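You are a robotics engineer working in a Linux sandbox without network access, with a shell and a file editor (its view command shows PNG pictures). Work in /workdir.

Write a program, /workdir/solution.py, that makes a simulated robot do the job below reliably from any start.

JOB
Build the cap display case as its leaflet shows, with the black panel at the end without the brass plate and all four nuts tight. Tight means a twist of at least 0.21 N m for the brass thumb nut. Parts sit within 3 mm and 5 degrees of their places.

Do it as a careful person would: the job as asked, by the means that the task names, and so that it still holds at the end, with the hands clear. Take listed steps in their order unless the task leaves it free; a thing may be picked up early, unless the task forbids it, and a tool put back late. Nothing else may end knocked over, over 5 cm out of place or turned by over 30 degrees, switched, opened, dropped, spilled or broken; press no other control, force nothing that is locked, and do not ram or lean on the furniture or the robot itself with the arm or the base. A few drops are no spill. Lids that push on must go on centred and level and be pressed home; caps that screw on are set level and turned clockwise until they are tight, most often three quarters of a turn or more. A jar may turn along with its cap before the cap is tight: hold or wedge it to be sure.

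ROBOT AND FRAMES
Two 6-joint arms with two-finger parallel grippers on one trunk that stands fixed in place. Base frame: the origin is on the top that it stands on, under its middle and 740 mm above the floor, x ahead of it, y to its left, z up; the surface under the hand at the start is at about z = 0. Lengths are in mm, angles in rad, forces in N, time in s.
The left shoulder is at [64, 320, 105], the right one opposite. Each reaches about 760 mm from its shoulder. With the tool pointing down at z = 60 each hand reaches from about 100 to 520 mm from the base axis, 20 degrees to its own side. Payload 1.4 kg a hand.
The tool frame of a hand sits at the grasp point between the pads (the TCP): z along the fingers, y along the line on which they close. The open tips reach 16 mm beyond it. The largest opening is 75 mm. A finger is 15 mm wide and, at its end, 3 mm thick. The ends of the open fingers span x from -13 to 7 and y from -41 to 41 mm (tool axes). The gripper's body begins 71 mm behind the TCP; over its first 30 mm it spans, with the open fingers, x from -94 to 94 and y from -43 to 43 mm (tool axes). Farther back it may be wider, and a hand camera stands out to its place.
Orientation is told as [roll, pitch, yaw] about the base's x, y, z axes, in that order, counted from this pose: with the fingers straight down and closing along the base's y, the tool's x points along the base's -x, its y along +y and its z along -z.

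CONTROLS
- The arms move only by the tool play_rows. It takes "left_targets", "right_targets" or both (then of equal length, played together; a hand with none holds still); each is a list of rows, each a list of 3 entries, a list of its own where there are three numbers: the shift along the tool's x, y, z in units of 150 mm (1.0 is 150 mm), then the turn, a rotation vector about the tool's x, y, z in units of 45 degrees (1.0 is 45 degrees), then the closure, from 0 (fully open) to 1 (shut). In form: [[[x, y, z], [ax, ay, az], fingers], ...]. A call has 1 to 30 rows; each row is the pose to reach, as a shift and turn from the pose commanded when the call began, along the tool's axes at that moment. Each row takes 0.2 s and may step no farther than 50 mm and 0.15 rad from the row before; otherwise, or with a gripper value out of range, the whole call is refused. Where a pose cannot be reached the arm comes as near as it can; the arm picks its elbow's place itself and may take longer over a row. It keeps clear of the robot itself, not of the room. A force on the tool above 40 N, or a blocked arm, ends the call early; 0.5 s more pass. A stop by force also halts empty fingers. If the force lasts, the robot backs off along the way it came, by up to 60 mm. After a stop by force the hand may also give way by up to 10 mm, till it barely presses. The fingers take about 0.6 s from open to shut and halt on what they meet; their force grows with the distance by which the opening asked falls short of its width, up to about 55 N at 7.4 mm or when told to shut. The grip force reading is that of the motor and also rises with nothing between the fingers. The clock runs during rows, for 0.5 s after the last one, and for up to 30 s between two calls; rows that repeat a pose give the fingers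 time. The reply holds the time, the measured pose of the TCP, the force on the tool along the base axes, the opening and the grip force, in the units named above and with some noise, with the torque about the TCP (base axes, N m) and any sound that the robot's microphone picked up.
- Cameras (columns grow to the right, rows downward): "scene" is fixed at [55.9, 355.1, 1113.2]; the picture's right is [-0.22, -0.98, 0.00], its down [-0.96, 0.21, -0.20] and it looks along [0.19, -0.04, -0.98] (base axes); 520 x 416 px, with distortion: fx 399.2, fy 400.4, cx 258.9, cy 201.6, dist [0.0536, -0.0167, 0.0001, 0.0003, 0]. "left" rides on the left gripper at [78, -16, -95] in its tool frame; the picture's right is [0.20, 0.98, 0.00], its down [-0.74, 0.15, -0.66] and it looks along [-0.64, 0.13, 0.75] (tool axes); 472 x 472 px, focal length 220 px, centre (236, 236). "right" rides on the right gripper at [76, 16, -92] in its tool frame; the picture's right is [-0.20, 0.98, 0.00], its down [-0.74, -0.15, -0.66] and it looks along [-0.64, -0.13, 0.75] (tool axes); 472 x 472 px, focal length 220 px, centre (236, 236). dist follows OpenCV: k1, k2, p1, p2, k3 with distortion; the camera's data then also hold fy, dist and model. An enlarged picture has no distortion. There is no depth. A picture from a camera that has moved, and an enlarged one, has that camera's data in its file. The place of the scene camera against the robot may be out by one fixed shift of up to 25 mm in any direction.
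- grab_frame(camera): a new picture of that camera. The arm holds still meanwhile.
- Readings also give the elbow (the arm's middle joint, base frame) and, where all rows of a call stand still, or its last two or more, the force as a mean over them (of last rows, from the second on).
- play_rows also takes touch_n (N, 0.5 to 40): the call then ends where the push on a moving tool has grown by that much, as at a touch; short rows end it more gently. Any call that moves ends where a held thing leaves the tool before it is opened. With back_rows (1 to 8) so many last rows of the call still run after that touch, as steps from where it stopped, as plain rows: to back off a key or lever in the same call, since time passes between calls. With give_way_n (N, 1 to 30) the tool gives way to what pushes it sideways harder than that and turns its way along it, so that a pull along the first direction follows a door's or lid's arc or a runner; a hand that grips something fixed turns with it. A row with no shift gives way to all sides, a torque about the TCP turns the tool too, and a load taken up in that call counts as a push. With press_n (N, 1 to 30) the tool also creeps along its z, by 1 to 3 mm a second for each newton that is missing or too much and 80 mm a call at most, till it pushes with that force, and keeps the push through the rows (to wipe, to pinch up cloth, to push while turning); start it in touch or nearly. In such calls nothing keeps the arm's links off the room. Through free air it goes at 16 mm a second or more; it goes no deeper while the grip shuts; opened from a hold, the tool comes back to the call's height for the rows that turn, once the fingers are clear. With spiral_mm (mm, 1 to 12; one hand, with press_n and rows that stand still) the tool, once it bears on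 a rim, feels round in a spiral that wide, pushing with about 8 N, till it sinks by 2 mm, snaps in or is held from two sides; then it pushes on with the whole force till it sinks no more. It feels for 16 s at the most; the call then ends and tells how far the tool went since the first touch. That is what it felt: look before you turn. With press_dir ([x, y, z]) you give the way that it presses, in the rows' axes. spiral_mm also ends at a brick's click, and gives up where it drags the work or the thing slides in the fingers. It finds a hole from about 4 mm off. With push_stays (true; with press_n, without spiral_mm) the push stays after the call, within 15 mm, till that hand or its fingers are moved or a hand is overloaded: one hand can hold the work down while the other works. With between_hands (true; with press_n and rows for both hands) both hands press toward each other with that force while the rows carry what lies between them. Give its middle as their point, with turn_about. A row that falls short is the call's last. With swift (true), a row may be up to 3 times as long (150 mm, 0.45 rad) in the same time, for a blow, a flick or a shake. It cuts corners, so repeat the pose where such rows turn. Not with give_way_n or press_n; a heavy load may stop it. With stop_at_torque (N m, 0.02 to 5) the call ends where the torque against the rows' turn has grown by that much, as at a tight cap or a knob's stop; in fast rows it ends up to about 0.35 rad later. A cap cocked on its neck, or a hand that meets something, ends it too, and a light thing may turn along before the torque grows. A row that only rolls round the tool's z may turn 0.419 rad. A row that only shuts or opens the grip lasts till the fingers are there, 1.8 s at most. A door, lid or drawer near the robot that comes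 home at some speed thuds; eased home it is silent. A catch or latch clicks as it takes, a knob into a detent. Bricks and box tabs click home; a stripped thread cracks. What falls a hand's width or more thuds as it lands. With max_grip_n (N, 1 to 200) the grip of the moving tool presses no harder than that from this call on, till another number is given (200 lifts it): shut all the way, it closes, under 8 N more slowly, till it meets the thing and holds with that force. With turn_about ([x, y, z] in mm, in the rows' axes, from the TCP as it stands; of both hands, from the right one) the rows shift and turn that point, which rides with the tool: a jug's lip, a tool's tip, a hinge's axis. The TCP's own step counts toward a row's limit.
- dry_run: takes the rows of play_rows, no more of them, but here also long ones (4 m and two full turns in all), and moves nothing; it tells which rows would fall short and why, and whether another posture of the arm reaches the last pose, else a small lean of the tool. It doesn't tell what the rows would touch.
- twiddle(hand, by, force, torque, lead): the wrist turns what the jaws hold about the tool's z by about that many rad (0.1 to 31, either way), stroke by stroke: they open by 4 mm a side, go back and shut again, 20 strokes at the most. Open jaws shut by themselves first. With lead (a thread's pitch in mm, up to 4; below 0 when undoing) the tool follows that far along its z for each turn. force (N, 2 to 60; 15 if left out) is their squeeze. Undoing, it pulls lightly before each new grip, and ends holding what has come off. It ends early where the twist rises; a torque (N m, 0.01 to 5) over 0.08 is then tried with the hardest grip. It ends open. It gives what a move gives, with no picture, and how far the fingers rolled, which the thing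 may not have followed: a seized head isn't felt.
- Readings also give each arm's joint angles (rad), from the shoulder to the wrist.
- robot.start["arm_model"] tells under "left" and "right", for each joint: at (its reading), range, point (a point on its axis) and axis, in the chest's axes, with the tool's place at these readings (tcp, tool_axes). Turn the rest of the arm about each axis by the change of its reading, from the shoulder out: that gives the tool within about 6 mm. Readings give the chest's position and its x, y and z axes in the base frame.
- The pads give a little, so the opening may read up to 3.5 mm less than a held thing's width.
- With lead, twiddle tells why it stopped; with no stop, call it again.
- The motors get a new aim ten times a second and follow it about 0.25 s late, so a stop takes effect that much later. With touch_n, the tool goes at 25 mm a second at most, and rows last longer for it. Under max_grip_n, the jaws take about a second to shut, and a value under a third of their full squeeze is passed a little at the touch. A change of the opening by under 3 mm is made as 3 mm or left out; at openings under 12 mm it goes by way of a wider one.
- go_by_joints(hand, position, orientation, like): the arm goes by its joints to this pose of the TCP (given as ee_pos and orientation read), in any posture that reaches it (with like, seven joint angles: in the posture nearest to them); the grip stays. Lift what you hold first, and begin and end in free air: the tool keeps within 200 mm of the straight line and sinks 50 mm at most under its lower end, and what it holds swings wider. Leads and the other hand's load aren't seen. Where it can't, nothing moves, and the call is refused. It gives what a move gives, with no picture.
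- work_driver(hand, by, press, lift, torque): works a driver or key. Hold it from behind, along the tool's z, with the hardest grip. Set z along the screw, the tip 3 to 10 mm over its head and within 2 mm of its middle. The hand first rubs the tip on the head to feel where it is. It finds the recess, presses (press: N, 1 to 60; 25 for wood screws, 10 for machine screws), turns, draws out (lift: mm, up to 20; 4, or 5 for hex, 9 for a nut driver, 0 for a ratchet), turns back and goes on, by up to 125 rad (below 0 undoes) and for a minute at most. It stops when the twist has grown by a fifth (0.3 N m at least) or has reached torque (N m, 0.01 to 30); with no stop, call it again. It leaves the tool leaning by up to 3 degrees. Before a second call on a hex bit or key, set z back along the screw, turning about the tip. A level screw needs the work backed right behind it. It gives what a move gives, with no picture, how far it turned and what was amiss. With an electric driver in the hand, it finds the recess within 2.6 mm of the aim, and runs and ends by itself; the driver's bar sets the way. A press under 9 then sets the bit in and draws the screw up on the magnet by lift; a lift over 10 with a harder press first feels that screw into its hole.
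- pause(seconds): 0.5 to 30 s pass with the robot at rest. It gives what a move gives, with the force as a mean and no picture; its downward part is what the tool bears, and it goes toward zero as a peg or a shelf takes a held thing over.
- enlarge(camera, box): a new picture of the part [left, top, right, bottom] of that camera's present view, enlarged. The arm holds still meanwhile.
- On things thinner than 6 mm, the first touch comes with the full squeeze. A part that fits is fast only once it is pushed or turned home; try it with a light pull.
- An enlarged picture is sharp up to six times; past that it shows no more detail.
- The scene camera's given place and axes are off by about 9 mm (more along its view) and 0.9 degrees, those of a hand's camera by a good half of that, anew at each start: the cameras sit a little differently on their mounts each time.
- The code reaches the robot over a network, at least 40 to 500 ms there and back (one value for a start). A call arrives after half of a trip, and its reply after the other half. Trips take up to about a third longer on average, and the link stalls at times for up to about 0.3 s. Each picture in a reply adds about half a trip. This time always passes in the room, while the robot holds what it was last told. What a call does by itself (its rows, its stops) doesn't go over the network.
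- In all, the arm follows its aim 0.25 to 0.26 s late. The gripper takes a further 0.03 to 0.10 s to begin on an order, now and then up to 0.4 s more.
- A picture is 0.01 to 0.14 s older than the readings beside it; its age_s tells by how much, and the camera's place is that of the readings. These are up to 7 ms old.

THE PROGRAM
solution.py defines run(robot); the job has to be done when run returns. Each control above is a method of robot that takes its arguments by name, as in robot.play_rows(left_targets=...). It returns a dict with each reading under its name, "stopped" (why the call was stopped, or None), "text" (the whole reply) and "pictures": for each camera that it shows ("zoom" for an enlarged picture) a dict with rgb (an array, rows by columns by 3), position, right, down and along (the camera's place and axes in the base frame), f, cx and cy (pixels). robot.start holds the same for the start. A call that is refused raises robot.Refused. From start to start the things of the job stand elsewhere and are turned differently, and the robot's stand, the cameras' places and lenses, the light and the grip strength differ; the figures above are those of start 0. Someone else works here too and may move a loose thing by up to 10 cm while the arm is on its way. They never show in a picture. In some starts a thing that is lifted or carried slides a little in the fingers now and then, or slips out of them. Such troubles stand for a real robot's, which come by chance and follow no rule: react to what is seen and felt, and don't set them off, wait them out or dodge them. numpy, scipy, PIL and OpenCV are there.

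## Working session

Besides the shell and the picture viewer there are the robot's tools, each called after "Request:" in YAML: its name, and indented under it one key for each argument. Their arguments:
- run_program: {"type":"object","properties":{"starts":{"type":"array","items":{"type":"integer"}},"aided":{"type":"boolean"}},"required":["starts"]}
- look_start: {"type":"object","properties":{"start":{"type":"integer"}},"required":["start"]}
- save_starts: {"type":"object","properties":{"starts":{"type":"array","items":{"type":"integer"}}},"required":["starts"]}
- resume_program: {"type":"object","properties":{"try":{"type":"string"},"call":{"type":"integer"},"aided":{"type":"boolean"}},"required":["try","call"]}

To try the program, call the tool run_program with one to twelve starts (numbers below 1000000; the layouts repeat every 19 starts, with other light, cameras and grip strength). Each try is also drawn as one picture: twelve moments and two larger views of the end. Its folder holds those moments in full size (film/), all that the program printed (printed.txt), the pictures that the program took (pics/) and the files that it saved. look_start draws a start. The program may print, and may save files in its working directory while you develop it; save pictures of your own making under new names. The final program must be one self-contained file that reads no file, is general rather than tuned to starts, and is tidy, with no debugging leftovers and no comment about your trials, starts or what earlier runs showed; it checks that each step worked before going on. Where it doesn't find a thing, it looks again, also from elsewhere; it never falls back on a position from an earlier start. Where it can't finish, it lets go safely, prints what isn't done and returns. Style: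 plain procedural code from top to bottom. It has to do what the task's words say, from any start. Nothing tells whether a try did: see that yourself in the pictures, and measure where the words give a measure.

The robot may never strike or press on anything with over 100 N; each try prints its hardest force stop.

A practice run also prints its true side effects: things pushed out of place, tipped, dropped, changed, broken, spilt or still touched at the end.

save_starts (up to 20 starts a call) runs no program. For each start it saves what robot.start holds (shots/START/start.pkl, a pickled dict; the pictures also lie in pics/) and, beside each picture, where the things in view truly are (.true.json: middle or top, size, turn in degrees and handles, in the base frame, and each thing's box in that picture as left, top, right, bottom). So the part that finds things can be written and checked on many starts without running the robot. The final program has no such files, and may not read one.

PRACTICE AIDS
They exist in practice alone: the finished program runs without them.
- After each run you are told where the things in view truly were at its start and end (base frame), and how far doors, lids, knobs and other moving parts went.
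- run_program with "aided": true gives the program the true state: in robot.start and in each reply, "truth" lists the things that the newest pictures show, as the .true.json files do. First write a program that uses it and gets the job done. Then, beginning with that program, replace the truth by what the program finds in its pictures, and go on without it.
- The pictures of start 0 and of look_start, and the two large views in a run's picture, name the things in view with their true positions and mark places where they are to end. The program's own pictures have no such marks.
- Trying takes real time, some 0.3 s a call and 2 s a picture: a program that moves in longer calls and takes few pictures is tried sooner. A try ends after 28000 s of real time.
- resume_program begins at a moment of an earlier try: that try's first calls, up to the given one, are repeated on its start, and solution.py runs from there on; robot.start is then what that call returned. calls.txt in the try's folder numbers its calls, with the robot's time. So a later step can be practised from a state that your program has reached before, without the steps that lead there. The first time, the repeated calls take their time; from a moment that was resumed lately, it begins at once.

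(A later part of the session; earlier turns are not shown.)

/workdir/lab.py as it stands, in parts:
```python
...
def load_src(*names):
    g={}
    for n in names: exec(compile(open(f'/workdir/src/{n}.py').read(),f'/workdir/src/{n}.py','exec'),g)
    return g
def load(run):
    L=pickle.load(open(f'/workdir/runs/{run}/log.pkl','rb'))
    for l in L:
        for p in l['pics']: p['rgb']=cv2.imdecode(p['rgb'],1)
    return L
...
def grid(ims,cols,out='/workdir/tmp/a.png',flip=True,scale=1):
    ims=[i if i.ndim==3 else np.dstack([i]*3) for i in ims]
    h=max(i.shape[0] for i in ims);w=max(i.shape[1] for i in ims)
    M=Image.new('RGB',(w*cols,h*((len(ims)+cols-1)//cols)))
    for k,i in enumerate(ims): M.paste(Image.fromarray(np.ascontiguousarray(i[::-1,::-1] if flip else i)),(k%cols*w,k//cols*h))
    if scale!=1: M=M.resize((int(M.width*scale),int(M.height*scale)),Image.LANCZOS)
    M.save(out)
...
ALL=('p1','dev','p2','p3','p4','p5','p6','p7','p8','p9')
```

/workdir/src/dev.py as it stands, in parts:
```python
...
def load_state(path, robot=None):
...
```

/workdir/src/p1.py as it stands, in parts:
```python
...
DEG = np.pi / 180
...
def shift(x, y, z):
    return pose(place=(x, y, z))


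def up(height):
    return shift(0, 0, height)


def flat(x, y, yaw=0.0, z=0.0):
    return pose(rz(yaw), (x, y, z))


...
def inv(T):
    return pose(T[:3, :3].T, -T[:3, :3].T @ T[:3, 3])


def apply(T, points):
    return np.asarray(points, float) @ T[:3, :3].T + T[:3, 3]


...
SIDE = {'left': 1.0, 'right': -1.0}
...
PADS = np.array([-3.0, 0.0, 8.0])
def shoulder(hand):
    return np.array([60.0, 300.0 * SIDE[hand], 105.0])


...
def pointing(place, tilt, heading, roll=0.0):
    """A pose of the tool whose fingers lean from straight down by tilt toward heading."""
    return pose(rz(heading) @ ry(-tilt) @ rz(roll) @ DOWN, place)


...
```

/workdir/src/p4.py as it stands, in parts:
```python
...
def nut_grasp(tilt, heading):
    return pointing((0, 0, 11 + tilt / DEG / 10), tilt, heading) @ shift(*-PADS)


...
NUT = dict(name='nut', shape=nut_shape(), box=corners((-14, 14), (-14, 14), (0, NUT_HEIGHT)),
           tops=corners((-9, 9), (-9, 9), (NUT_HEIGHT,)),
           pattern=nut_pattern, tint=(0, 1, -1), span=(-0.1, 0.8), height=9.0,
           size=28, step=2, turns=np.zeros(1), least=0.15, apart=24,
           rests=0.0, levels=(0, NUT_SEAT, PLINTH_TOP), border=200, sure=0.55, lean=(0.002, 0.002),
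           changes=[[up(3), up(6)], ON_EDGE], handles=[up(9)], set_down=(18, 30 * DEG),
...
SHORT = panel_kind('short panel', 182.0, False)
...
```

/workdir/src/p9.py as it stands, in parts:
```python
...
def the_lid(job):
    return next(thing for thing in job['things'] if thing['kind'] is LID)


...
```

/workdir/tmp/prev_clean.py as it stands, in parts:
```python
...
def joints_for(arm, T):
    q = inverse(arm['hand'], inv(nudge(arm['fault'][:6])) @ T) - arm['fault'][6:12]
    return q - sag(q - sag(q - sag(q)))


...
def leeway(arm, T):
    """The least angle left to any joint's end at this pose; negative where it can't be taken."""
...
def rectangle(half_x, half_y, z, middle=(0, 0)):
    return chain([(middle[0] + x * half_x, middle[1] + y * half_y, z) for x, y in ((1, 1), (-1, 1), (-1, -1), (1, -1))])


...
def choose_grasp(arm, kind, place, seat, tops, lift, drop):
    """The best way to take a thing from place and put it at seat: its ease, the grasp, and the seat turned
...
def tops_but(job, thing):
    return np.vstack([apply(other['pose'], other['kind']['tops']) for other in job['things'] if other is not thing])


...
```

```bash
cd /workdir; cat src/p1.py; sed -n 110,200p runs/046_start2/out.txt | grep -v -E "collar|locate" | cut -c1-220 | head -40
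```

```text
"""Builds the cap display case.  Lengths are in mm, angles in rad, poses are 4 x 4 matrices."""
import itertools

import cv2
import numpy as np
from scipy import ndimage
from scipy.spatial.transform import Rotation


class Trouble(Exception):
    """A step did not work."""


# ---------------------------------------------------------------- poses

DEG = np.pi / 180


def rot(vector):
    return cv2.Rodrigues(np.array(vector, float))[0]


def rotvec(R):
    return Rotation.from_matrix(R).as_rotvec()


def rx(angle):
    return rot([angle, 0, 0])


def ry(angle):
    return rot([0, angle, 0])


def rz(angle):
    return rot([0, 0, angle])


def pose(R=np.eye(3), place=(0, 0, 0)):
    T = np.eye(4)
    T[:3, :3], T[:3, 3] = R, place
    return T


def shift(x, y, z):
    return pose(place=(x, y, z))


def up(height):
    return shift(0, 0, height)


def flat(x, y, yaw=0.0, z=0.0):
    return pose(rz(yaw), (x, y, z))


def nudge(six):
    return pose(rot(six[:3]), six[3:6])


def six_of(T):
    return np.r_[rotvec(T[:3, :3]), T[:3, 3]]


def inv(T):
    return pose(T[:3, :3].T, -T[:3, :3].T @ T[:3, 3])


def apply(T, points):
    return np.asarray(points, float) @ T[:3, :3].T + T[:3, 3]


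def between(A, B, part):
    turn = rot(part * rotvec(A[:3, :3].T @ B[:3, :3]))
    return pose(A[:3, :3] @ turn, A[:3, 3] + part * (B[:3, 3] - A[:3, 3]))


def yaw_of(T):
    return np.arctan2(T[1, 0] - T[0, 1], T[0, 0] + T[1, 1])


def wrap(angle, period=2 * np.pi):
    return (angle + period / 2) % period - period / 2


def norm(vectors):
    return np.linalg.norm(vectors, axis=-1)


def corners(xs, ys, zs):
    return np.array(list(itertools.product(xs, ys, zs)), float)


# ---------------------------------------------------------------- the arms' geometry

DOWN = np.diag([-1.0, 1.0, -1.0])
SIDE = {'left': 1.0, 'right': -1.0}
LOW = np.array([-2.58, -1.535, 0.55, -1.535, -1.535, -2.059])
HIGH = np.array([2.58, 2.059, 3.054, 1.535, 1.535, 2.059])
UPPER, FORE, FORE_BEND = 264.0, np.hypot(245.0, 60.0), np.arctan2(60.0, 245.0)
WRIST_TO_TCP = pose(DOWN, (-44, 0, -166.3))
PADS = np.array([-3.0, 0.0, 8.0])


def shoulder(hand):
    return np.array([60.0, 300.0 * SIDE[hand], 105.0])


def forward(hand, q):
    """The tool's pose at the joint angles: base yaw, shoulder, elbow, wrist pitch, wrist yaw, roll."""
    T = pose(rz(q[0]), shoulder(hand)) @ pose(ry(q[1]), (20, 0, 0))
    T = T @ pose(ry(q[2] - np.pi / 2), (0, 0, UPPER)) @ pose(ry(q[3] - np.pi / 2), (245, 0, 60))
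    return T @ pose(rx(q[4]) @ rz(q[5]), (0, 0, -74)) @ WRIST_TO_TCP


def inverse(hand, T):
    """The joint angles for a pose of the tool; not numbers where the arm is too short."""
    wrist = apply(T, WRIST_TO_TCP[:3, 3]) - shoulder(hand)
    yaw = np.arctan2(wrist[1], wrist[0])
    R = rz(-yaw) @ T[:3, :3] @ DOWN
    pitch, swing, roll = np.arctan2(R[0, 2], R[2, 2]), -np.arcsin(R[1, 2]), np.arctan2(R[1, 0], R[1, 1])
    out, high = np.hypot(*wrist[:2]) - 20 + 74 * np.sin(pitch), wrist[2] + 74 * np.cos(pitch)
    span = np.hypot(out, high)
    if not UPPER - FORE < span < UPPER + FORE:
        return np.full(6, np.nan)
    lean = np.arctan2(out, high) - np.arccos((UPPER ** 2 + span ** 2 - FORE ** 2) / (2 * UPPER * span))
    elbow = np.pi - np.arccos((UPPER ** 2 + FORE ** 2 - span ** 2) / (2 * UPPER * FORE)) + FORE_BEND
    return np.array([yaw, lean, elbow, pitch - lean - elbow + np.pi, swing, roll])


def pointing(place, tilt, heading, roll=0.0):
    """A pose of the tool whose fingers lean from straight down by tilt toward heading."""
    return pose(rz(heading) @ ry(-tilt) @ rz(roll) @ DOWN, place)


def hand_parts(width):
    """Two fingers and their carriage as corner points in the tool's frame."""
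    parts = []
    for side in (-1, 1):
        inner = side * width / 2
        parts.append(np.vstack([corners((-13, 7), (inner, inner + side * 3.5), (16,)),
                                corners((-90, 8), (inner, inner + side * 12), (-55,)),
                                corners((-62, 6), (inner + side * 23,), (-44, -55))]))
    return parts + [corners((-95, 8), (-50, 50), (-55, -110))]


def camera_box(hand):
    return corners((72, 98), (-6 * SIDE[hand], -29 * SIDE[hand]), (-89, -116))


def self_clearance(hand, q):
    """How far the hand stays from its own upper arm, the other arm's column, the mast and the stand's foot."""
    outline = np.vstack([[(88, -17 * SIDE[hand], -112), (45, -10 * SIDE[hand], -118)],
                         corners((-85, 0), (-56, 0, 56), (-60,)), corners((-3,), (-37, 37), (10, -25))])
    points = apply(forward(hand, q), outline)
    root, way = shoulder(hand) + rz(q[0]) @ [20, 0, 0], rz(q[0]) @ ry(q[1]) @ [0, 0, 1]
    upper_arm = norm(points - root - np.clip((points - root) @ way, 0, UPPER)[:, None] * way) - 61
    column, mast = norm(points[:, :2] - shoulder(hand)[:2] * [1, -1]) - 76, norm(points[:, :2] - [25, 0]) - 42
    beyond = abs(points) - [110, 416, 70]
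    foot = norm(np.maximum(beyond, 0)) + np.minimum(beyond.max(1), 0) - 2
    return np.min([upper_arm, column, mast, foot])


[758] NOTE right hand out of reach, approached as far as the arm can row 24 (row 24: the arm would meet the robot's body; short by 5.0 mm and 0.017 rad)
[760] NOTE right hand out of reach, approached as far as the arm can row 1 (row 1: the arm would meet the robot's body; short by 5.0 mm and 0.017 rad)
[763] hover nut [ 129.6 -323.3    0. ] d [ 0.  0. -0.] [1.2 0.6 0. ] yaw 0.3 lean [ 0. -0.] agree 0.42 err[-2.  1.]
[764] NOTE right hand out of reach, approached as far as the arm can row 2 (row 2: the arm would meet the robot's body; short by 5.0 mm and 0.017 rad)
[765] TROUBLE a pose is out of reach
[818] NOTE right hand out of reach, approached as far as the arm can row 24 (row 24: the arm would meet the robot's body; short by 4.0 mm and 0.017 rad)
[820] NOTE right hand out of reach, approached as far as the arm can row 1 (row 1: the arm would meet the robot's body; short by 5.0 mm and 0.017 rad)
[823] hover nut [ 130.3 -320.9   -0. ] d [-0.  0.  0.] [ 1.7  2.4 -0. ] yaw 0.5 lean [0. 0.] agree 0.41 err[-2. -1.]
[824] NOTE right hand out of reach, approached as far as the arm can row 2 (row 2: the arm would meet the robot's body; short by 8.0 mm and 0.017 rad)
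[825] TROUBLE a pose is out of reach
[878] NOTE right hand out of reach, approached as far as the arm can row 24 (row 24: the arm would meet the robot's body; short by 5.0 mm and 0.017 rad)
[880] NOTE right hand out of reach, approached as far as the arm can row 1 (row 1: the arm would meet the robot's body; short by 5.0 mm and 0.017 rad)
[883] hover nut [ 129.9 -323.7   -0. ] d [-0. -0. -0.] [ 1.3  0.  -0. ] yaw 0.6 lean [-0.  0.] agree 0.42 err[-2.  1.]
[884] NOTE right hand out of reach, approached as far as the arm can row 2 (row 2: the arm would meet the robot's body; short by 7.0 mm and 0.017 rad)
[885] TROUBLE a pose is out of reach
[939] NOTE right hand out of reach, approached as far as the arm can row 25 (row 25: the arm would meet the robot's body; short by 14.0 mm and 0.052 rad)
[941] NOTE right hand out of reach, approached as far as the arm can row 1 (row 1: the arm would meet the robot's body; short by 7.0 mm and 0.017 rad)
[944] hover nut [ 129.9 -323.6    0. ] d [-0.  0. -0.] [1.3 0.2 0. ] yaw 0.7 lean [0. 0.] agree 0.40 err[-2.  1.]
[945] NOTE right hand out of reach, approached as far as the arm can row 2 (row 2: the arm would meet the robot's body; short by 3.0 mm and 0.0 rad)
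[946] TROUBLE a pose is out of reach
```

```bash
cd /workdir; cat src/p4.py; cat lab.py
```

```text
# ---------------------------------------------------------------- the kit

PLINTH_TOP, POST_TOP, ROD_TOP, PEG_OFFSET = 24.0, 144.0, 158.0, 35.0
POST_HEIGHT, PANEL_HEIGHT, LID_THICK, NUT_HEIGHT, THREAD_TURNS = 128.0, 119.0, 3.2, 14.0, 6.3
NUT_SEAT = POST_TOP + LID_THICK
RODS = [(146.0, -98.0), (146.0, 98.0), (-146.0, -98.0), (-146.0, 98.0)]


def plinth_shape():
    lines = rectangle(164, 116, PLINTH_TOP) + rectangle(164, 116, 2.5)
    for rod in RODS:
        lines += rectangle(11.5, 11.5, PLINTH_TOP, rod)
    rods = [(*rod, [(2.6, 30), (2.6, 144), (2.9, 146), (2.9, 155)], False) for rod in RODS]
    return shape(lines, 4.0, rods, [[(-164, -116, -5), (164, 116, PLINTH_TOP)]])


def post_shape(gap):
    """The frame of a post, as of a panel, is at the middle of its top."""
    side = np.array([(11, -11, 0), (11, -2.3, 0), (6, -2.3, 0), (6, 2.3, 0), (11, 2.3, 0)])
    top = np.vstack([side @ rz(k * np.pi / 2).T for k in range(4)])
    outer, drop = top[abs(top).max(1) > 10], np.array([0, 0, POST_HEIGHT])
    lines = chain(top) + [(p, p - drop) for p in outer]
    lines += [(a - drop, b - drop) for a, b in chain(outer) if norm(a - b) > 6]
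    return shape(lines, gap, [(0, 0, [(4.5, 0), (3.5, 0), (0, 0)], True)], [[(-11, -11, -POST_HEIGHT), (11, 11, 0)]])


def joined(base, part, place):
    """A shape with the straight edges and the boxes of another added at place."""
    (points, ways), (more_points, more_ways) = base['straight'], part['straight']
    return dict(base, straight=(np.vstack([points, more_points + place]), np.vstack([ways, more_ways])),
                solids=np.vstack([base['solids'], part['solids'] + place]))


def frame_shape():
    """The dark border of the lid."""
    bars = [[(x - 4.7, -114, 0), (x + 4.7, 114, LID_THICK)] for x in (-157.1, 157.1)]
    bars += [[(-161.8, y - 4.7, 0), (161.8, y + 4.7, LID_THICK)] for y in (-109.3, 109.3)]
    return shape(rectangle(161.8, 114, LID_THICK) + rectangle(152.3, 104.5, LID_THICK), 4.0, solids=bars)


def panel_shape(length):
    lines = rectangle(length / 2, 1.55, 0) + rectangle(length / 2, 1.55, -PANEL_HEIGHT)
    lines += [(p, p - [0, 0, PANEL_HEIGHT]) for p in corners((-length / 2, length / 2), (-1.55, 1.55), (0,))]
    return shape(lines, 3.0, solids=[[(-length / 2, -1.55, -PANEL_HEIGHT), (length / 2, 1.55, 0)]])


def block_shape():
    dome = [(0, 0), (66.2, 0)] + [(66.2 * np.cos(a), 8 + 56.4 * np.sin(a)) for a in np.linspace(0, 1.35, 14)]
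    return shape(turned=[(0, 0, dome, False), (0, 0, [(10.1, 66), (10.1, 81.6), (0, 81.6)], True)])


def lid_shape():
    lines = rectangle(161.8, 114, LID_THICK) + rectangle(161.8, 114, 0.2) + rectangle(152.3, 104.5, LID_THICK)
    knob = (0, 0, [(0, 19), (13.3, 19), (13.3, 27.5), (0, 27.5)], False)
    return shape(lines, 4.0, [knob], [[(-161.8, -114, -3), (161.8, 114, LID_THICK)]])


def nut_shape():
    """A disc that stands on a collar."""
    outline = [(0, 0), (3.1, 0), (7.7, 0), (7.7, 3.9), (13.7, 3.9)] + [(r, NUT_HEIGHT) for r in (13.7, 3.1, 0)]
    solids = [[(-r * np.cos(a), -r * np.sin(a), low), (r * np.cos(a), r * np.sin(a), NUT_HEIGHT)]
              for r, low in ((7.7, 0), (13.7, 3.9)) for a in np.arange(15, 90, 15) * DEG]
    return shape(turned=[(0, 0, outline, True)], solids=solids)


def even(zone):
    return zone / max(zone.sum(), 1)


def ring(x, y, inner, outer):
    return even((np.hypot(x, y) >= inner) & (np.hypot(x, y) < outer))


def band(x, y, half_x, half_y, inner, outer):
    beyond = np.maximum(abs(x) - half_x, abs(y) - half_y)
    return even((beyond >= inner) & (beyond < outer))


def plinth_pattern(x, y):
    return [band(x, y, 164, 116, -25, 0) - band(x, y, 164, 116, 0, 25)]


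def lid_pattern(x, y):
    return [band(x, y, 162, 114, -9, 0) - (band(x, y, 162, 114, 2, 10) + band(x, y, 162, 114, -20, -11)) / 2]


def nut_pattern(x, y):
    return [ring(x, y, 0, 13) - ring(x, y, 17, 26)]


def block_pattern(x, y):
    return [ring(x, y, 0, 60) - 0.4 * ring(x, y, 70, 95)]


def post_pattern(x, y):
    top = even((np.maximum(abs(x), abs(y)) < 10.5) & (np.minimum(abs(x), abs(y)) > 3.3))
    return [top - 0.6 * ring(x, y, 0, 3.2) - 0.4 * band(x, y, 0, 0, 12, 17)]


def lying_post_pattern(x, y):
    half = POST_HEIGHT / 2
    return [band(x + half, y, half, 11, -11, 0) - band(x + half, y, half, 11, 3, 15)]


def panel_pattern(length):
    def pattern(x, y):
        line, beside = abs(y) < 1.6, (abs(y) > 3.5) & (abs(y) < 8)

        def stripe(start, end):
            part = (x > start) & (x < end)
            return even(line & part) - even(beside & part)
        end = length / 2
        return [stripe(0, end) / 2 + stripe(end - 25, end) / 2 - stripe(end, end + 20) * 0.7,
                stripe(-end, 0) / 2 + stripe(-end, 25 - end) / 2 - stripe(-end - 20, -end) * 0.7]
    return pattern


def grasps(spots, tilts, headings):
    """Poses of the tool in a thing's frame, with the middle of the pads at each of the spots."""
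    return [pointing(spot, tilt * DEG, heading * DEG) @ shift(*-PADS)
            for spot in spots for tilt in tilts for heading in headings]


def nut_grasp(tilt, heading):
    return pointing((0, 0, 11 + tilt / DEG / 10), tilt, heading) @ shift(*-PADS)


def lying_panel_kind(panel):
    """A panel that has fallen flat, perhaps with an edge propped on something."""
    half, middle = panel['box'][:, 0].max(), PANEL_HEIGHT / 2

    def pattern(x, y):
        return [band(x, y - middle, half, middle, -20, 0) - band(x, y - middle, half, middle, 4, 20)]
    slopes = [rx(angle * DEG) for angle in (-24, -12, 0, 12, 24)] + [rz(angle * DEG) for angle in (-6, 6)]
    props = [up(-middle) @ pose(R, (0, y, 0)) @ up(middle) for R in slopes for y in (-12, 0, 12)]
    shifts = [shift(x, 0, z) for x in range(-24, 25, 12) for z in (-10, 0, 10)]
    return dict(name=panel['name'], shape=panel['shape'], box=panel['box'], tops=panel['tops'],
                stance=pose(rx(np.pi / 2)), pattern=pattern, tint=(-1, 0, 1), span=(-0.1, 0.25), height=13.0,
                size=half + 55, step=4, turns=np.arange(0, 360, 3) * DEG, least=0.05, apart=25,
                rests=13.0, levels=(0,), border=-50, sure=0.55, lean=(0.1, 0.05), changes=[props, shifts] * 2)


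def panel_kind(name, length, dark):
    half = length / 2
    leans = [pose(rx(angle * DEG)) for angle in (-6, -4, -2, 2, 4, 6)]
    sways = [up(-PANEL_HEIGHT) @ pose(rx(angle * DEG)) @ up(PANEL_HEIGHT) for angle in (-5, -2.5, 2.5, 5)]
    shifts = [shift(x, 0, 0) for x in range(-40, 41, 5) if x]
    return dict(name=name, shape=panel_shape(length), box=corners((-half, 0, half), (-2, 2), (-PANEL_HEIGHT, 0)),
                tops=corners(np.linspace(-half, half, 24), (0,), (0,)), dark=dark,
                pattern=panel_pattern(length), tint=(-2, 0 if dark else 2, 0.7), span=(-1, 1.5), height=127.0,
                size=half + 22, step=1.5, turns=np.arange(-20, 20.1, 1) * DEG, least=0.05, apart=25,
                plain=0.3, rests=127.0, levels=(0, 16, -9), border=-50, sure=0.58, lean=(0.06, 0.003),
                changes=[leans + sways, shifts] * 2, sways=sways, stand=corners(range(-60, 61, 12), (-15, 0, 15), (0,)),
                width=3.1, opening=24, fold=2, weight=length / 230,
                grasps=grasps(corners((-40, -20, 0, 20, 40), (0,), (-16, -26)), range(24, 57, 4), (0, 180)))


# A kind of part is described by:
#   shape, box, tops       its edges, the corners round it, and its highest points
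#   pattern ... apart      how it shows from above (see likely_places), and the score that is plain proof
#   rests, levels, border  its height at first, how much higher it may come to stand, and the y beyond which
#                          the left hand looks for it
#   sure, lean, changes    the agreement that proves a fit, how far it may lean, and further starts for a fit
#   sways, stand           how it may have tipped over in its slot, and the outline of what it came in
#   lying, stance          the kind as which it is looked for once it has fallen over, and that kind's pose
#   handles, set_down      where the pads take it once it has fallen over, with z toward the end that is to come up;
#                          the pads' height as it is set down again, and the lean from which it then rights itself
#   width ... grasps       how it is held, with the order of its symmetry about z
LATTICE = [shift(*step) for step in corners((-2.5, 0, 2.5), (-2.5, 0, 2.5), (0,)) if step.any()]
ON_EDGE = [flat(0, 0, yaw * DEG, 13.7) @ pose(ry(np.pi / 2)) @ up(-9) for yaw in range(0, 360, 20)]
PLINTH = dict(name='plinth', shape=plinth_shape(), box=corners((-164, 0, 164), (-116, 116), (PLINTH_TOP, 90)),
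              tops=np.array([(*rod, ROD_TOP) for rod in RODS]),
              pattern=plinth_pattern, tint=(1, -1.55, 0.55), span=(-0.15, 0.2), height=15.0,
              size=230, step=4, turns=np.arange(-36, 37, 2) * DEG, least=0.03, apart=50,
              rests=0.0, levels=(0,), border=-50, sure=0.45, lean=(0.002, 0.002), changes=[LATTICE])
LID = dict(name='lid', shape=lid_shape(), box=corners((-162, 0, 162), (-114, 114), (0, 20)),
           tops=corners((-9, 9), (-9, 9), (27.5,)),
           pattern=lid_pattern, tint=(-0.6, -0.4, 0), span=(-0.3, 1), height=3.0,
           size=215, step=3, turns=np.arange(-40, 41, 1.5) * DEG, least=0.1, apart=30,
           rests=0.0, levels=(0, POST_TOP, ROD_TOP), border=200, sure=0.52, lean=(0.002, 0.002), changes=[],
           width=26.6, opening=50, fold=2, weight=5.0, grasps=grasps([(0, 0, 22)], range(0, 46, 5), range(0, 360, 15)))
NUT = dict(name='nut', shape=nut_shape(), box=corners((-14, 14), (-14, 14), (0, NUT_HEIGHT)),
           tops=corners((-9, 9), (-9, 9), (NUT_HEIGHT,)),
           pattern=nut_pattern, tint=(0, 1, -1), span=(-0.1, 0.8), height=9.0,
           size=28, step=2, turns=np.zeros(1), least=0.15, apart=24,
           rests=0.0, levels=(0, NUT_SEAT, PLINTH_TOP), border=200, sure=0.55, lean=(0.002, 0.002),
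           changes=[[up(3), up(6)], ON_EDGE], handles=[up(9)], set_down=(18, 30 * DEG),
           width=27.2, opening=42, fold=24, weight=0.6,
           grasps=[nut_grasp(tilt * DEG, heading * DEG) for tilt in range(0, 41, 5) for heading in range(0, 360, 15)])
BLOCK = dict(name='cap block', shape=block_shape(), box=corners((-66, 66), (-66, 66), (0, 82)),
             tops=np.vstack([corners((-7, 7), (-7, 7), (82,)), corners((-35, 35), (-35, 35), (46,))]),
             pattern=block_pattern, tint=(1, -0.2, -0.8), span=(-0.3, 0.8), height=28.0,
             size=98, step=4, turns=np.zeros(1), least=0.02, apart=40,
             rests=0.0, levels=(0, PLINTH_TOP), border=-50, sure=0.46, lean=(0.002, 0.002), changes=[],
             width=20.2, opening=44, fold=24, weight=1.5,
             grasps=grasps([(0, 0, 78)], range(10, 61, 5), range(0, 360, 15)))
POST = dict(name='post', shape=post_shape(0.7), box=corners((-11, 11), (-11, 11), (-POST_HEIGHT, 0)),
            tops=corners((-11, 0, 11), (-11, 0, 11), (0,)),
            pattern=post_pattern, tint=(0, 0, 1), span=(-1.5, 1), height=140.0,
            size=25, step=1.25, turns=np.arange(-45, 45, 7.5) * DEG, least=0.15, apart=25, plain=0.7,
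            rests=140.0, levels=(0, -12, 12), border=-50, sure=0.5, lean=(0.01, 0.01), changes=[],
            handles=[up(-20), up(20 - POST_HEIGHT) @ pose(rx(np.pi))], set_down=(POST_HEIGHT - 20, 2 * DEG),
            width=22.0, opening=42, fold=4, weight=0.8, stand=corners((-23, 0, 23), (-23, 0, 23), (0,)),
            grasps=grasps([(0, 0, -20), (0, 0, -32), (0, 0, -44)], range(24, 57, 3), range(0, 360, 90)))
LYING_POST = dict(name='post', shape=POST['shape'], box=POST['box'], tops=POST['tops'], stance=pose(ry(np.pi / 2)),
                  pattern=lying_post_pattern, tint=(-1, 0, 1), span=(-0.2, 0.4), height=18.0,
                  size=145, step=3, turns=np.arange(0, 360, 3) * DEG, least=0.1, apart=25,
                  rests=11.0, levels=(0, PLINTH_TOP), border=-50, sure=0.54, lean=(0.002, 0.002),
                  changes=[[up(-64) @ pose(rx(yaw * DEG), (0, y, 0)) @ up(64)
                            for yaw in range(-24, 25, 4) for y in (-6, 0, 6)], [up(z) for z in range(-24, 25, 6)]] * 2)
SHORT = panel_kind('short panel', 182.0, False)
BLACK = panel_kind('black panel', 182.0, True)
LONG = panel_kind('long panel', 278.0, False)
POST['lying'] = LYING_POST
SHORT['lying'], BLACK['lying'], LONG['lying'] = map(lying_panel_kind, (SHORT, BLACK, LONG))


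import sys,pickle,glob,time
sys.path.insert(0,'/workdir')
import numpy as np,cv2
from PIL import Image
np.set_printoptions(precision=2,suppress=True,linewidth=200)
def load_src(*names):
    g={}
    for n in names: exec(compile(open(f'/workdir/src/{n}.py').read(),f'/workdir/src/{n}.py','exec'),g)
    return g
def load(run):
    L=pickle.load(open(f'/workdir/runs/{run}/log.pkl','rb'))
    for l in L:
        for p in l['pics']: p['rgb']=cv2.imdecode(p['rgb'],1)
    return L
def bright(rgb,g=0.7): return np.ascontiguousarray((255*(rgb/255)**g).astype('uint8'))
def grid(ims,cols,out='/workdir/tmp/a.png',flip=True,scale=1):
    ims=[i if i.ndim==3 else np.dstack([i]*3) for i in ims]
    h=max(i.shape[0] for i in ims);w=max(i.shape[1] for i in ims)
    M=Image.new('RGB',(w*cols,h*((len(ims)+cols-1)//cols)))
    for k,i in enumerate(ims): M.paste(Image.fromarray(np.ascontiguousarray(i[::-1,::-1] if flip else i)),(k%cols*w,k//cols*h))
    if scale!=1: M=M.resize((int(M.width*scale),int(M.height*scale)),Image.LANCZOS)
    M.save(out)
RUNS=['010_start0','010_start8']+['011_start%d'%i for i in(1,3,4,9,11,17)]
def arms_shots(G,L,faults=None):
    arms={}
    for l in L:
        h=l['hand']
        arm=arms.setdefault(h,dict(hand=h,lens=l['lens'],fault=np.zeros(18) if faults is None else faults[h],load=np.zeros((0,3))))
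        arm['width']=l['width'];arm['q']=l['q'].copy();arm['q'][0]=l['motor']-.0023*l['way'][0]
        l['shot']=G['new_shot'](arm,l['pics'])
    return arms
def truths(L):
    t={}
    for l in L:
        for x in l['truth']:
            if all(np.hypot(*np.subtract(x['centre'],y['centre'])[:2])>3 for y in t.get(x['name'],[])): t.setdefault(x['name'],[]).append(x)
    return t
def overlay(G,shot,k,items,g=.7):
    p=shot['pictures'][k];im=bright(p['rgb'],g)
    for model,T in items:
        C=G['inv'](shot['eye'])@T;P,_=G['visible_edges'](model,G['inv'](C)[:3,3]);c=G['apply'](C,P)
        for u,v in np.round(G['project'](p,c[G['in_sight'](shot,c,p)])).astype(int): im[v,u]=(0,255,0)
    return im
def truth_map(G,t,case):
    p=t['case plinth'][0];M=case@G['inv'](G['flat'](p['centre'][0],p['centre'][1],np.radians(p['yaw']+90)))
    return lambda x,z=0.:M@G['flat'](x['centre'][0],x['centre'][1],np.radians(x['yaw']),z)

def unpack(f):
    d=pickle.load(open(f,'rb'))
    for s in d['shots']:
        for p in s['pictures']: p['rgb']=cv2.imdecode(p['rgb'],1)
        h,w=s['pictures'][0]['rgb'].shape[:2]
        s['hidden']=np.unpackbits(s['hidden'])[:h*w].reshape(h,w)>0
    return d
ALL=('p1','dev','p2','p3','p4','p5','p6','p7','p8','p9')
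```

```bash
cd /workdir; ls runs/046_start2 | grep -v pkl; ls runs/046_start2/*state*; cat > tmp/t1.py <<'E'
from lab import *
G=load_src(*ALL); globals().update(G)
import os; os.chdir('/workdir/tmp')
job,k,dev=load_state('/workdir/runs/046_start2/state2.pkl')
nut=dict(kind=NUT,pose=flat(128.4,-323.8),built=False)
lid=the_lid(job)['pose']
place=lid@shift(60,48,3.2)
tops=tops_but(job,nut)
for h in SIDE:
    w,g,s=choose_grasp(job[h],NUT,nut['pose'],place,tops,60,16)
    print(h,w)
    if g is not None:
        T=nut['pose']@g
        print(T, joints_for(job[h],T), [leeway(job[h],up(z)@T) for z in (0,30,60)])
arm=job['right']
for tilt in range(0,41,5):
    print(tilt,[(hd,round(min(leeway(arm,up(z)@nut['pose']@nut_grasp(tilt*DEG,hd*DEG)) for z in (0,30,60)),2)) for hd in range(0,360,15) if min(leeway(arm,up(z)@nut['pose']@nut_grasp(tilt*DEG,hd*DEG)) for z in (0,30,60))>-0.02])
arm=job['left']
for tilt in range(0,71,5):
    print(tilt,[(hd,round(min(leeway(arm,up(z)@nut['pose']@nut_grasp(tilt*DEG,hd*DEG)) for z in (0,30,60)),2)) for hd in range(0,360,15) if min(leeway(arm,up(z)@nut['pose']@nut_grasp(tilt*DEG,hd*DEG)) for z in (0,30,60))>-0.02])
E
python3 -c "import sys; sys.path.insert(0,'.'); exec(open('tmp/t1.py').read())"; sed -n 636,650p runs/046_start2/calls.txt | cut -c1-200
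```

```text
calls.txt
film
film.png
out.txt
pics
printed.txt
solution.py
runs/046_start2/state1.pkl
runs/046_start2/state2.pkl
left -0.4053409814477328
[[   0.      1.     -0.    128.4 ]
 [   0.77   -0.     -0.64 -316.36]
 [  -0.64    0.     -0.77   19.2 ]
 [   0.      0.      0.      1.  ]] [-1.44  1.03  0.79  0.6  -0.09 -0.07] [np.float64(-0.3613403213589116), np.float64(-0.3576084115391837), np.float64(-0.353554598287919)]
right -0.07829596043762158
[[  -0.71    0.71    0.    126.28]
 [   0.71    0.71    0.   -321.68]
 [   0.      0.     -1.     19.  ]
 [   0.      0.      0.      1.  ]] [-0.51 -0.61  2.66  1.08  0.   -0.32] [np.float64(-0.08212096043762158), np.float64(-0.04302194328284808), np.float64(-0.06059969963155254)]
0 []
5 []
10 []
15 []
20 []
25 []
30 []
35 []
40 []
0 []
5 []
10 []
15 []
20 []
25 []
30 []
35 []
40 []
45 []
50 []
55 []
60 []
65 []
70 []
636 1091.6 s play_rows
637 1093.4 s play_rows
638 1094.7 s play_rows
639 1098.3 s play_rows
640 1104.8 s play_rows
641 1105.6 s go_by_joints
642 1106.4 s play_rows
643 1107.1 s go_by_joints
644 1107.2 s grab_frame
645 1107.3 s enlarge
646 1108.7 s play_rows
647 1109.5 s go_by_joints
648 1113.2 s play_rows
649 1118.4 s play_rows
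650 1118.5 s grab_frame
```

```bash
cd /workdir; for f in runs/0{32,35,41,43,46}_start*/out.txt; do grep -H -E "no longer in its place" $f | cut -c1-140; done | head -60; grep -h "would meet" runs/0{32,35,41,43}_start*/out.txt | wc -l;  grep -c "would meet" runs/0{32,35,41,43,46}_start*/out.txt | grep -v ":0"
```

```text
runs/032_start47/out.txt:[500] TROUBLE the nut is no longer in its place
runs/032_start49/out.txt:[693] TROUBLE the cap block is no longer in its place
runs/035_start54/out.txt:[499] TROUBLE the nut is no longer in its place
runs/035_start71/out.txt:[550] TROUBLE the nut is no longer in its place
runs/041_start60/out.txt:[557] TROUBLE the nut is no longer in its place
runs/041_start64/out.txt:[550] TROUBLE the nut is no longer in its place
runs/041_start64/out.txt:[1373] TROUBLE the long panel is no longer in its place
runs/041_start73/out.txt:[571] TROUBLE the lid is no longer in its place
runs/043_start72/out.txt:[585] TROUBLE the nut is no longer in its place
runs/043_start81/out.txt:[547] TROUBLE the nut is no longer in its place
runs/043_start90/out.txt:[547] TROUBLE the nut is no longer in its place
runs/046_start11/out.txt:[523] TROUBLE the nut is no longer in its place
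runs/046_start2/out.txt:[491] TROUBLE the nut is no longer in its place
runs/046_start9/out.txt:[496] TROUBLE the nut is no longer in its place
38
runs/032_start42/out.txt:37
runs/043_start83/out.txt:1
runs/046_start2/out.txt:18
```

```bash
cd /workdir; cat > tmp/t1.py <<'E'
from lab import *
G=load_src(*ALL); globals().update(G)
import os; os.chdir('/workdir/tmp')
job,k,dev=load_state('/workdir/runs/046_start2/state2.pkl')
def ng(tilt,hd): return pointing((0, 0, 11 + abs(tilt) / 10), tilt*DEG, hd*DEG) @ shift(*-PADS)
arm=job['right']
for x in (128,140,150,160,175):
  for y in (-400,-360,-324,-280,-240,-200):
    P=flat(x,y)
    best={}
    for tilt in range(-60,61,5):
        for hd in range(0,360,15):
            v=min(leeway(arm,up(z)@P@ng(tilt,hd)) for z in (0,30,60))
            key='neg' if tilt<0 else 'pos' if tilt<=40 else 'big'
            if v>best.get(key,(-9,))[0]: best[key]=(round(float(v),2),tilt,hd)
    print(x,y,best)
E
python3 -c "import sys; sys.path.insert(0,'.'); exec(open('tmp/t1.py').read())"; python3 - <<'E'
import json,glob,numpy as np
P=[]
for s in range(19):
    seen=[]
    for f in glob.glob(f'/workdir/shots/{s}/pics/*.true.json'):
        d=json.load(open(f)); d=d if isinstance(d,list) else d.get('things',d)
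        for t in d:
            if 'nut' in t['name']:
                c=tuple(np.round(t['centre'][:2]))
                if c not in seen: seen.append(c)
    print(s,[(int(a),int(b)) for a,b in seen])
E
```

```text
128 -400 {'neg': (0.09, -10, 0), 'pos': (0.04, 0, 0), 'big': (-0.1, 45, 270)}
128 -360 {'neg': (-0.02, -40, 330), 'pos': (-0.07, 0, 300), 'big': (-0.21, 45, 300)}
128 -324 {'neg': (-0.01, -45, 330), 'pos': (-0.08, 0, 315), 'big': (-0.35, 45, 15)}
128 -280 {'neg': (-0.01, -45, 0), 'pos': (-0.1, 0, 345), 'big': (-0.41, 45, 60)}
128 -240 {'neg': (0.05, -30, 15), 'pos': (-0.01, 0, 15), 'big': (-0.24, 45, 15)}
128 -200 {'neg': (0.11, -20, 0), 'pos': (0.06, 0, 15), 'big': (-0.13, 55, 90)}
140 -400 {'neg': (0.15, -25, 15), 'pos': (0.1, 0, 0), 'big': (-0.05, 45, 240)}
140 -360 {'neg': (0.03, -30, 315), 'pos': (-0.0, 0, 300), 'big': (-0.16, 45, 300)}
140 -324 {'neg': (0.03, -30, 315), 'pos': (-0.02, 0, 315), 'big': (-0.27, 45, 15)}
140 -280 {'neg': (0.02, -30, 345), 'pos': (-0.03, 0, 345), 'big': (-0.28, 45, 45)}
140 -240 {'neg': (0.09, -20, 0), 'pos': (-0.0, 0, 0), 'big': (-0.19, 45, 30)}
140 -200 {'neg': (0.17, -15, 0), 'pos': (0.13, 0, 15), 'big': (-0.07, 45, 90)}
150 -400 {'neg': (0.18, -20, 15), 'pos': (0.1, 5, 210), 'big': (-0.05, 45, 15)}
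150 -360 {'neg': (0.07, -30, 300), 'pos': (0.05, 0, 300), 'big': (-0.09, 45, 300)}
150 -324 {'neg': (0.08, -25, 315), 'pos': (0.02, 0, 315), 'big': (-0.2, 45, 330)}
150 -280 {'neg': (0.06, -30, 345), 'pos': (0.0, 0, 345), 'big': (-0.21, 45, 30)}
150 -240 {'neg': (0.13, -15, 0), 'pos': (0.06, 0, 0), 'big': (-0.17, 45, 75)}
150 -200 {'neg': (0.21, -5, 15), 'pos': (0.19, 0, 15), 'big': (-0.05, 45, 90)}
160 -400 {'neg': (0.21, -15, 15), 'pos': (0.14, 0, 15), 'big': (-0.0, 45, 255)}
160 -360 {'neg': (0.11, -20, 300), 'pos': (0.06, 0, 300), 'big': (-0.07, 45, 300)}
160 -324 {'neg': (0.12, -20, 315), 'pos': (0.06, 0, 315), 'big': (-0.2, 45, 330)}
160 -280 {'neg': (0.09, -15, 330), 'pos': (0.02, 0, 345), 'big': (-0.2, 45, 345)}
160 -240 {'neg': (0.15, -20, 345), 'pos': (0.11, 0, 0), 'big': (-0.15, 45, 75)}
160 -200 {'neg': (0.23, -10, 0), 'pos': (0.19, 0, 15), 'big': (-0.03, 45, 105)}
175 -400 {'neg': (0.25, -10, 15), 'pos': (0.23, 0, 15), 'big': (0.08, 45, 255)}
175 -360 {'neg': (0.18, -15, 300), 'pos': (0.14, 0, 300), 'big': (-0.04, 45, 300)}
175 -324 {'neg': (0.17, -15, 315), 'pos': (0.13, 0, 315), 'big': (-0.15, 45, 285)}
175 -280 {'neg': (0.17, -15, 330), 'pos': (0.08, 0, 330), 'big': (-0.13, 45, 300)}
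175 -240 {'neg': (0.21, -10, 345), 'pos': (0.13, 0, 345), 'big': (-0.09, 45, 75)}
175 -200 {'neg': (0.28, -5, 0), 'pos': (0.28, 0, 0), 'big': (0.04, 45, 105)}
0 [(228, -262), (343, -258), (566, -202), (438, -247)]
1 [(125, -197), (178, -245), (446, -306), (497, -305)]
2 [(201, -282), (321, -269), (384, -329), (491, -252)]
3 [(266, -344), (247, -203), (315, -238), (564, -258)]
4 [(261, -182), (413, -275), (354, -166), (506, -193)]
5 [(319, -300), (302, -245), (451, -296), (502, -217)]
6 [(262, -259), (359, -260), (370, -329), (437, -272)]
7 [(127, -173), (243, -233), (341, -272), (501, -227)]
8 [(247, -200), (445, -204), (354, -211), (462, -277)]
9 [(244, -225), (383, -239), (320, -326), (519, -227)]
10 [(129, -101), (251, -211), (360, -229), (508, -211)]
11 [(248, -322), (268, -267), (351, -283), (513, -262)]
12 [(218, -300), (278, -297), (511, -137), (388, -235)]
13 []
14 [(284, -330), (330, -252), (397, -229), (528, -324)]
15 []
16 [(345, -209), (428, -348), (570, -93), (416, -284)]
17 [(122, -93), (322, -164), (297, -219), (380, -187)]
18 [(360, -249), (275, -202), (374, -305), (386, -181)]
```

```bash
cd /workdir; python3 - <<'E'
import glob,re
for f in sorted(glob.glob('runs/0[2-4]*_start*/out.txt')):
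    L=open(f).read().split('\n'); step=''
    for i,l in enumerate(L):
        if 'STEP' in l: step=l
        if 'STOPPED' in l and 'left the tool' in l:
            prev=[x[:40] for x in L[max(0,i-2):i]]
            print(f.split('/')[1],step[:30],'|',l[:70].replace('STOPPED play_rows stopped',''),'|',prev[-1])
E
ls runs | grep -E "^0(3|4)" | cut -d_ -f1 | uniq -c | tr '\n' ' '
```

```text
025_start0 [1379] STEP 16 exp | [1428]  in row 15 (left hand): the held thing | [1426]    back [ 0.85 -0.15 -0.62]
025_start0 [1379] STEP 16 exp | [1434]  in row 14 (left hand): the held thing | [1432]    back [-0.07  0.35 -1.1 ]
025_start0 [1379] STEP 16 exp | [1445]  in row 14 (left hand): the held thing | [1443]    back [-0.72 -0.44 -1.21]
025_start0 [1379] STEP 16 exp | [1461]  in row 14 (left hand): the held thing | [1459]    back [0.94 0.56 0.9 ]
025_start0 [1379] STEP 16 exp | [1467]  in row 9 (left hand): the held thing  | [1465]    back [-0.05 -0.11 -0.81]
025_start0 [1379] STEP 16 exp | [1473]  in row 9 (left hand): the held thing  | [1471]    back [-0.99  0.35  0.08]
025_start0 [1379] STEP 16 exp | [1585]  in row 2 (left hand): the held thing  | [1584] -1 is 2.7 [ 1.6 -2.2  0.1] [ 0.32
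027_start8 [359] STEP 2 gathering the nut | [429]  in row 5 (right hand): the held thing  | [425] lifted [-1.09 -0.64 -4.49] [ 0.3  
027_start8 [777] STEP 7 a post | [790]  in row 19 (left hand): the held thing  | [788] lifted [-0.27 -0.73 -3.09] [ 0.2  
028_start8 [843] STEP 8 post 3 | [883]  in row 6 (left hand): the held thing l | [882] lower 85.1 [[0.9, 0.4, 85.1]] [ 1.
028_start8 [1673] STEP 18 nut 3 | [1684]  in row 7 (left hand): the held thing  | [1682] lifted [ 0.25 -0.56  0.13] [-1.  
029_start23 [375] STEP 2 gathering the nut | [409]  in row 14 (right hand): the held thing | [407] lifted [-1.11 -1.13 -3.24] [-0.2  
029_start28 [361] STEP 2 gathering the nut | [488]  in row 6 (right hand): the held thing  | [487] gripped 26.5 [ 0.18  0.16 -0.07  0
029_start28 [361] STEP 2 gathering the nut | [599]  in row 7 (right hand): the held thing  | [598] gripped 25.4 [-0.08  0.44  0.11  0
029_start29 [1131] STEP 7 post 2 | [1144]  in row 30 (left hand): the held thing | [1142] lifted [-0.03 -0.28 -2.72] [ 0.4 
029_start33 [604] STEP 2 gathering the nut | [615]  in row 8 (right hand): the held thing  | [614] lifted [-0.7  -0.27 -0.61] [-0.9  
029_start33 [604] STEP 2 gathering the nut | [740]  in row 7 (right hand): the held thing  | [739] gripped 25.2 [-0.08  0.06  0.11 -0
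029_start33 [604] STEP 2 gathering the nut | [830]  in row 12 (right hand): the held thing | [828] lifted [ 0.03  0.69 -2.33] [-0.3  
032_start45 [1912] STEP 19 nut 4 | [1921]  in row 8 (left hand): the held thing  | [1920] gripped 26.7 [ 0.05 -0.22  0.13 -
032_start46 [1535] STEP 17 nut 2 | [1546]  in row 2 (left hand): the held thing  | [1545] lifted [ 0.22 -0.24 -2.52] [-1.4 
032_start48 [468] STEP 2 gathering the nut | [498]  in row 6 (right hand): the held thing  | [495] lifted [-1.09 -1.03 -3.16] [ 0.3  
032_start48 [764] STEP 5 the cap block | [779]  in row 6 (left hand): the held thing l | [778] lifted [ 0.07  0.09 -9.  ] [-0.4 -
035_start43 [481] STEP 2 gathering the nut | [534]  in row 9 (right hand): the held thing  | [533] lifted [-1.36  0.21 -3.54] [-1.   
035_start43 [481] STEP 2 gathering the nut | [633]  in row 7 (right hand): the held thing  | [630] lifted [-1.18  0.75 -5.61] [ 0.1  
035_start55 [864] STEP 7 post 2 | [879]  in row 17 (left hand): the held thing  | [877] lifted [ 0.11  0.67 -2.94] [-0.6 -
035_start66 [471] STEP 2 gathering the nut | [500]  in row 7 (right hand): the held thing  | [499] lifted [-0.22 -0.94 -2.69] [-0.8  
035_start66 [471] STEP 2 gathering the nut | [589]  in row 7 (right hand): the held thing  | [588] lifted [-1.3  -0.98 -5.58] [-0.2  
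036_start43 [822] STEP 3 sliding the lid a | [1224]  in row 8 (right hand): the held thing | [1223] gripped 25.2 [ 0.17  0.2   0.05  
036_start43 [822] STEP 3 sliding the lid a | [2264]  in row 8 (right hand): the held thing | [2262] low way
036_start43 [822] STEP 3 sliding the lid a | [2863]  in row 24 (right hand): the held thin | [2861] low way
036_start43 [822] STEP 3 sliding the lid a | [3135]  in row 20 (right hand): the held thin | [3133] low way
037_start43 [822] STEP 3 sliding the lid a | [834]  in row 11 (right hand): the held thing | [832] low way
039_start55 [864] STEP 7 post 2 | [877]  in row 17 (left hand): the held thing  | [875] lifted [-0.7   0.58 -1.85] [ 0.5 -
041_start59 [953] STEP 8 post 3 | [965]  in row 11 (left hand): the held thing  | [963] lifted [ 0.44  0.07 -3.16] [ 0.5 -
041_start59 [1300] STEP 12 long panel 1 | [1314]  in row 4 (left hand): the held thing  | [1311] lifted [-0.64  1.   -2.73] [ 0.  
041_start65 [711] STEP 5 the cap block | [727]  in row 15 (left hand): the held thing  | [724] lifted [ 0.78 -0.74  4.52] [-3.  -
041_start67 [763] STEP 5 the cap block | [776]  in row 7 (left hand): the held thing l | [775] lifted [ 0.42  0.73 -6.43] [-1.3 -
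043_start72 [1992] STEP 19 nut 4 | [2002]  in row 2 (left hand): the held thing  | [2001] lifted [ 0.03 -0.45 -1.89] [-0.7 
046_start9 [473] STEP 2 gathering the nut | [609]  in row 11 (right hand): the held thing | [607] low way
      1 030       1 031      12 032       1 033       1 034      10 035       1 036       1 037       1 038       1 039       1 040      10 041       1 042      11 043       9 044       1 045      12 046 
```

View /workdir/runs/041_start65/film.png

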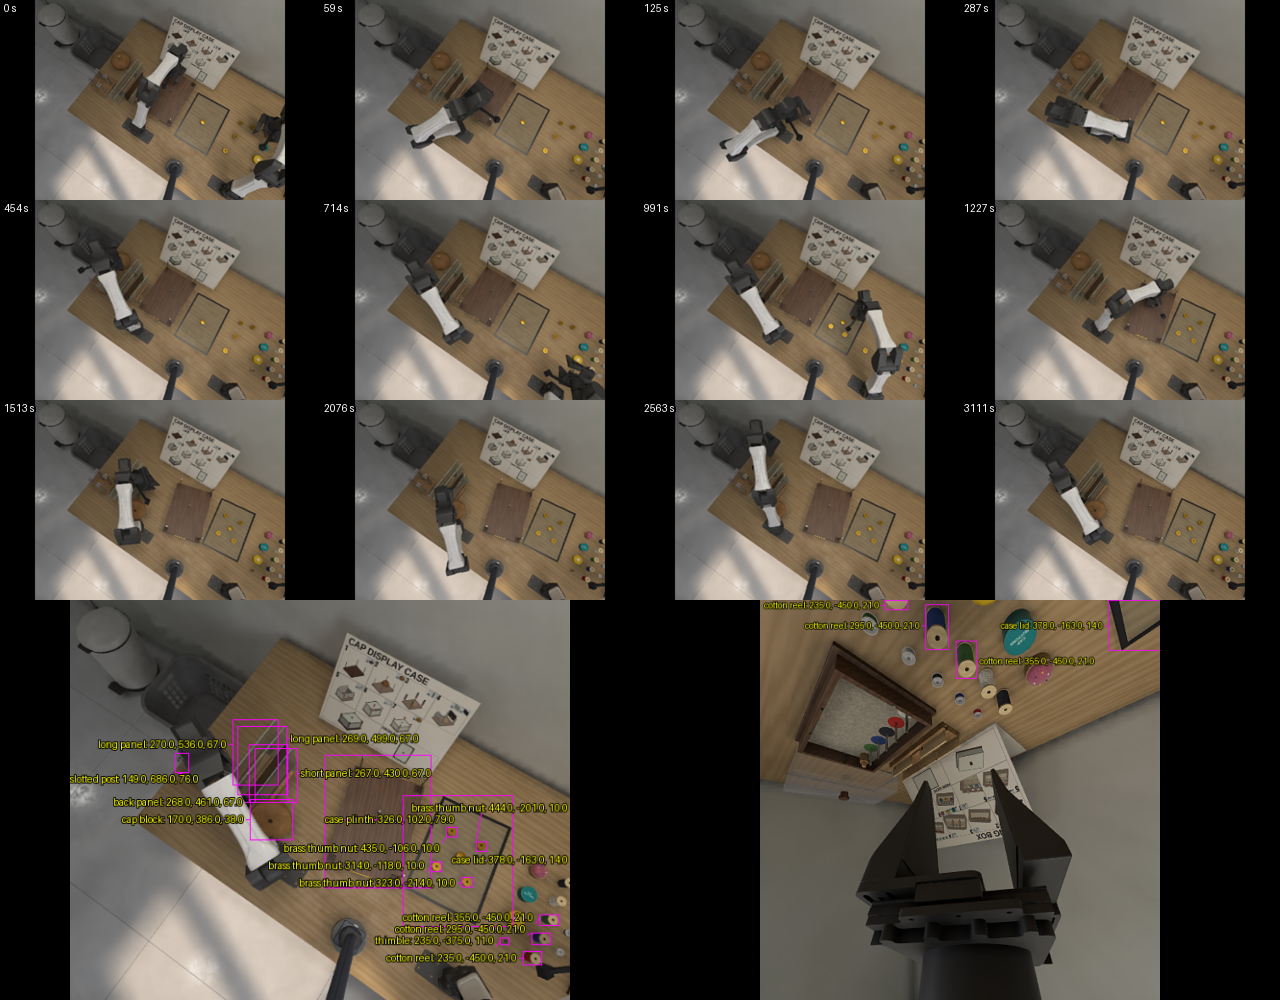

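```bash
cd /workdir; cat > tmp/t2.py <<'E'
from lab import *
import matplotlib; matplotlib.use('Agg'); import matplotlib.pyplot as plt, re
G=load_src(*ALL); globals().update(G)
import os; os.chdir('/workdir/tmp')
fig,ax=plt.subplots(3,4,figsize=(18,13))
for a,s in zip(ax.ravel(),(0,1,3,4,5,6,7,8,9,10,11)):
    job,k,dev=load_state(f'/workdir/runs/046_start{s}/state10.pkl')
    C=inv(job['case']['pose'])
    st=apply(C,job['stands']); a.plot(st[:,0],st[:,1],'.',color='brown')
    for t in job['things']:
        p=apply(C@t['pose'],t['kind']['tops']); a.plot(p[:,0],p[:,1],'.',color='k' if t['kind'] is not SHORT else 'c',ms=3)
    a.plot([-164,164,164,-164,-164],[-116,-116,116,116,-116],'g')
    a.plot(*apply(C,shoulder('left'))[:2],'ro')
    F=[l for l in open(f'/workdir/runs/046_start{s}/out.txt') if 'FALLEN' in l]
    for l,c in (F[0],'b'),(F[-1],'m'):
        i,o=[np.array(x.split(),float).reshape(2,3) for x in re.findall(r'\[([^\]]*)\]',l)[1:]]
        q=np.array([i[0],i[1],o[1],o[0],i[0]]); a.plot(q[:,0],q[:,1],c)
        for p in q: a.text(p[0],p[1],'%d'%p[2],color=c)
    a.set_title(str(s)); a.set_aspect('equal'); a.set_xlim(-260,300); a.set_ylim(-130,520)
plt.tight_layout(); plt.savefig('a.png',dpi=70)
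E
python3 -c "import sys; sys.path.insert(0,'.'); exec(open('tmp/t2.py').read())"
```

```text
Traceback (most recent call last):
  File "<string>", line 1, in <module>
    import sys; sys.path.insert(0,'.'); exec(open('tmp/t2.py').read())
                                        ~~~~^^^^^^^^^^^^^^^^^^^^^^^^^^
  File "<string>", line 2, in <module>
ModuleNotFoundError: No module named 'matplotlib'
```

```bash
cd /workdir; cat > tmp/t2.py <<'E'
from lab import *
import re
G=load_src(*ALL); globals().update(G)
import os; os.chdir('/workdir/tmp')
ims=[]
for s in (0,1,3,4,5,6,7,8,9,10,11):
    im=np.full((460,400,3),255,'uint8'); px=lambda p:(int((p[0]+260)*.7),int((530-p[1])*.7))
    job,k,dev=load_state(f'/workdir/runs/046_start{s}/state10.pkl')
    C=inv(job['case']['pose'])
    for p in apply(C,job['stands']): cv2.circle(im,px(p),2,(160,100,40),-1)
    for t in job['things']:
        for p in apply(C@t['pose'],t['kind']['tops']): cv2.circle(im,px(p),2,(0,0,0) if t['kind'] is not SHORT else (0,200,200),-1)
    cv2.rectangle(im,px((-164,-116)),px((164,116)),(0,150,0),1)
    cv2.circle(im,px(apply(C,shoulder('left'))),40,(255,0,0),1)
    F=[l for l in open(f'/workdir/runs/046_start{s}/out.txt') if 'FALLEN' in l]
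    for l,c in (F[0],(0,0,255)),(F[-1],(255,0,255)):
        i,o=[np.array(x.split(),float).reshape(2,3) for x in re.findall(r'\[([^\]]*)\]',l)[1:]]
        q=np.array([i[0],i[1],o[1],o[0]]); cv2.polylines(im,[np.array([px(p) for p in q])],True,c,1)
        for p in q: cv2.putText(im,'%d'%p[2],px(p),0,.4,c)
    cv2.putText(im,str(s),(5,20),0,.7,(0,0,0),2); ims.append(im)
grid(ims,4,flip=False)
E
python3 -c "import sys; sys.path.insert(0,'.'); exec(open('tmp/t2.py').read())"
```

```text
(no output)
```

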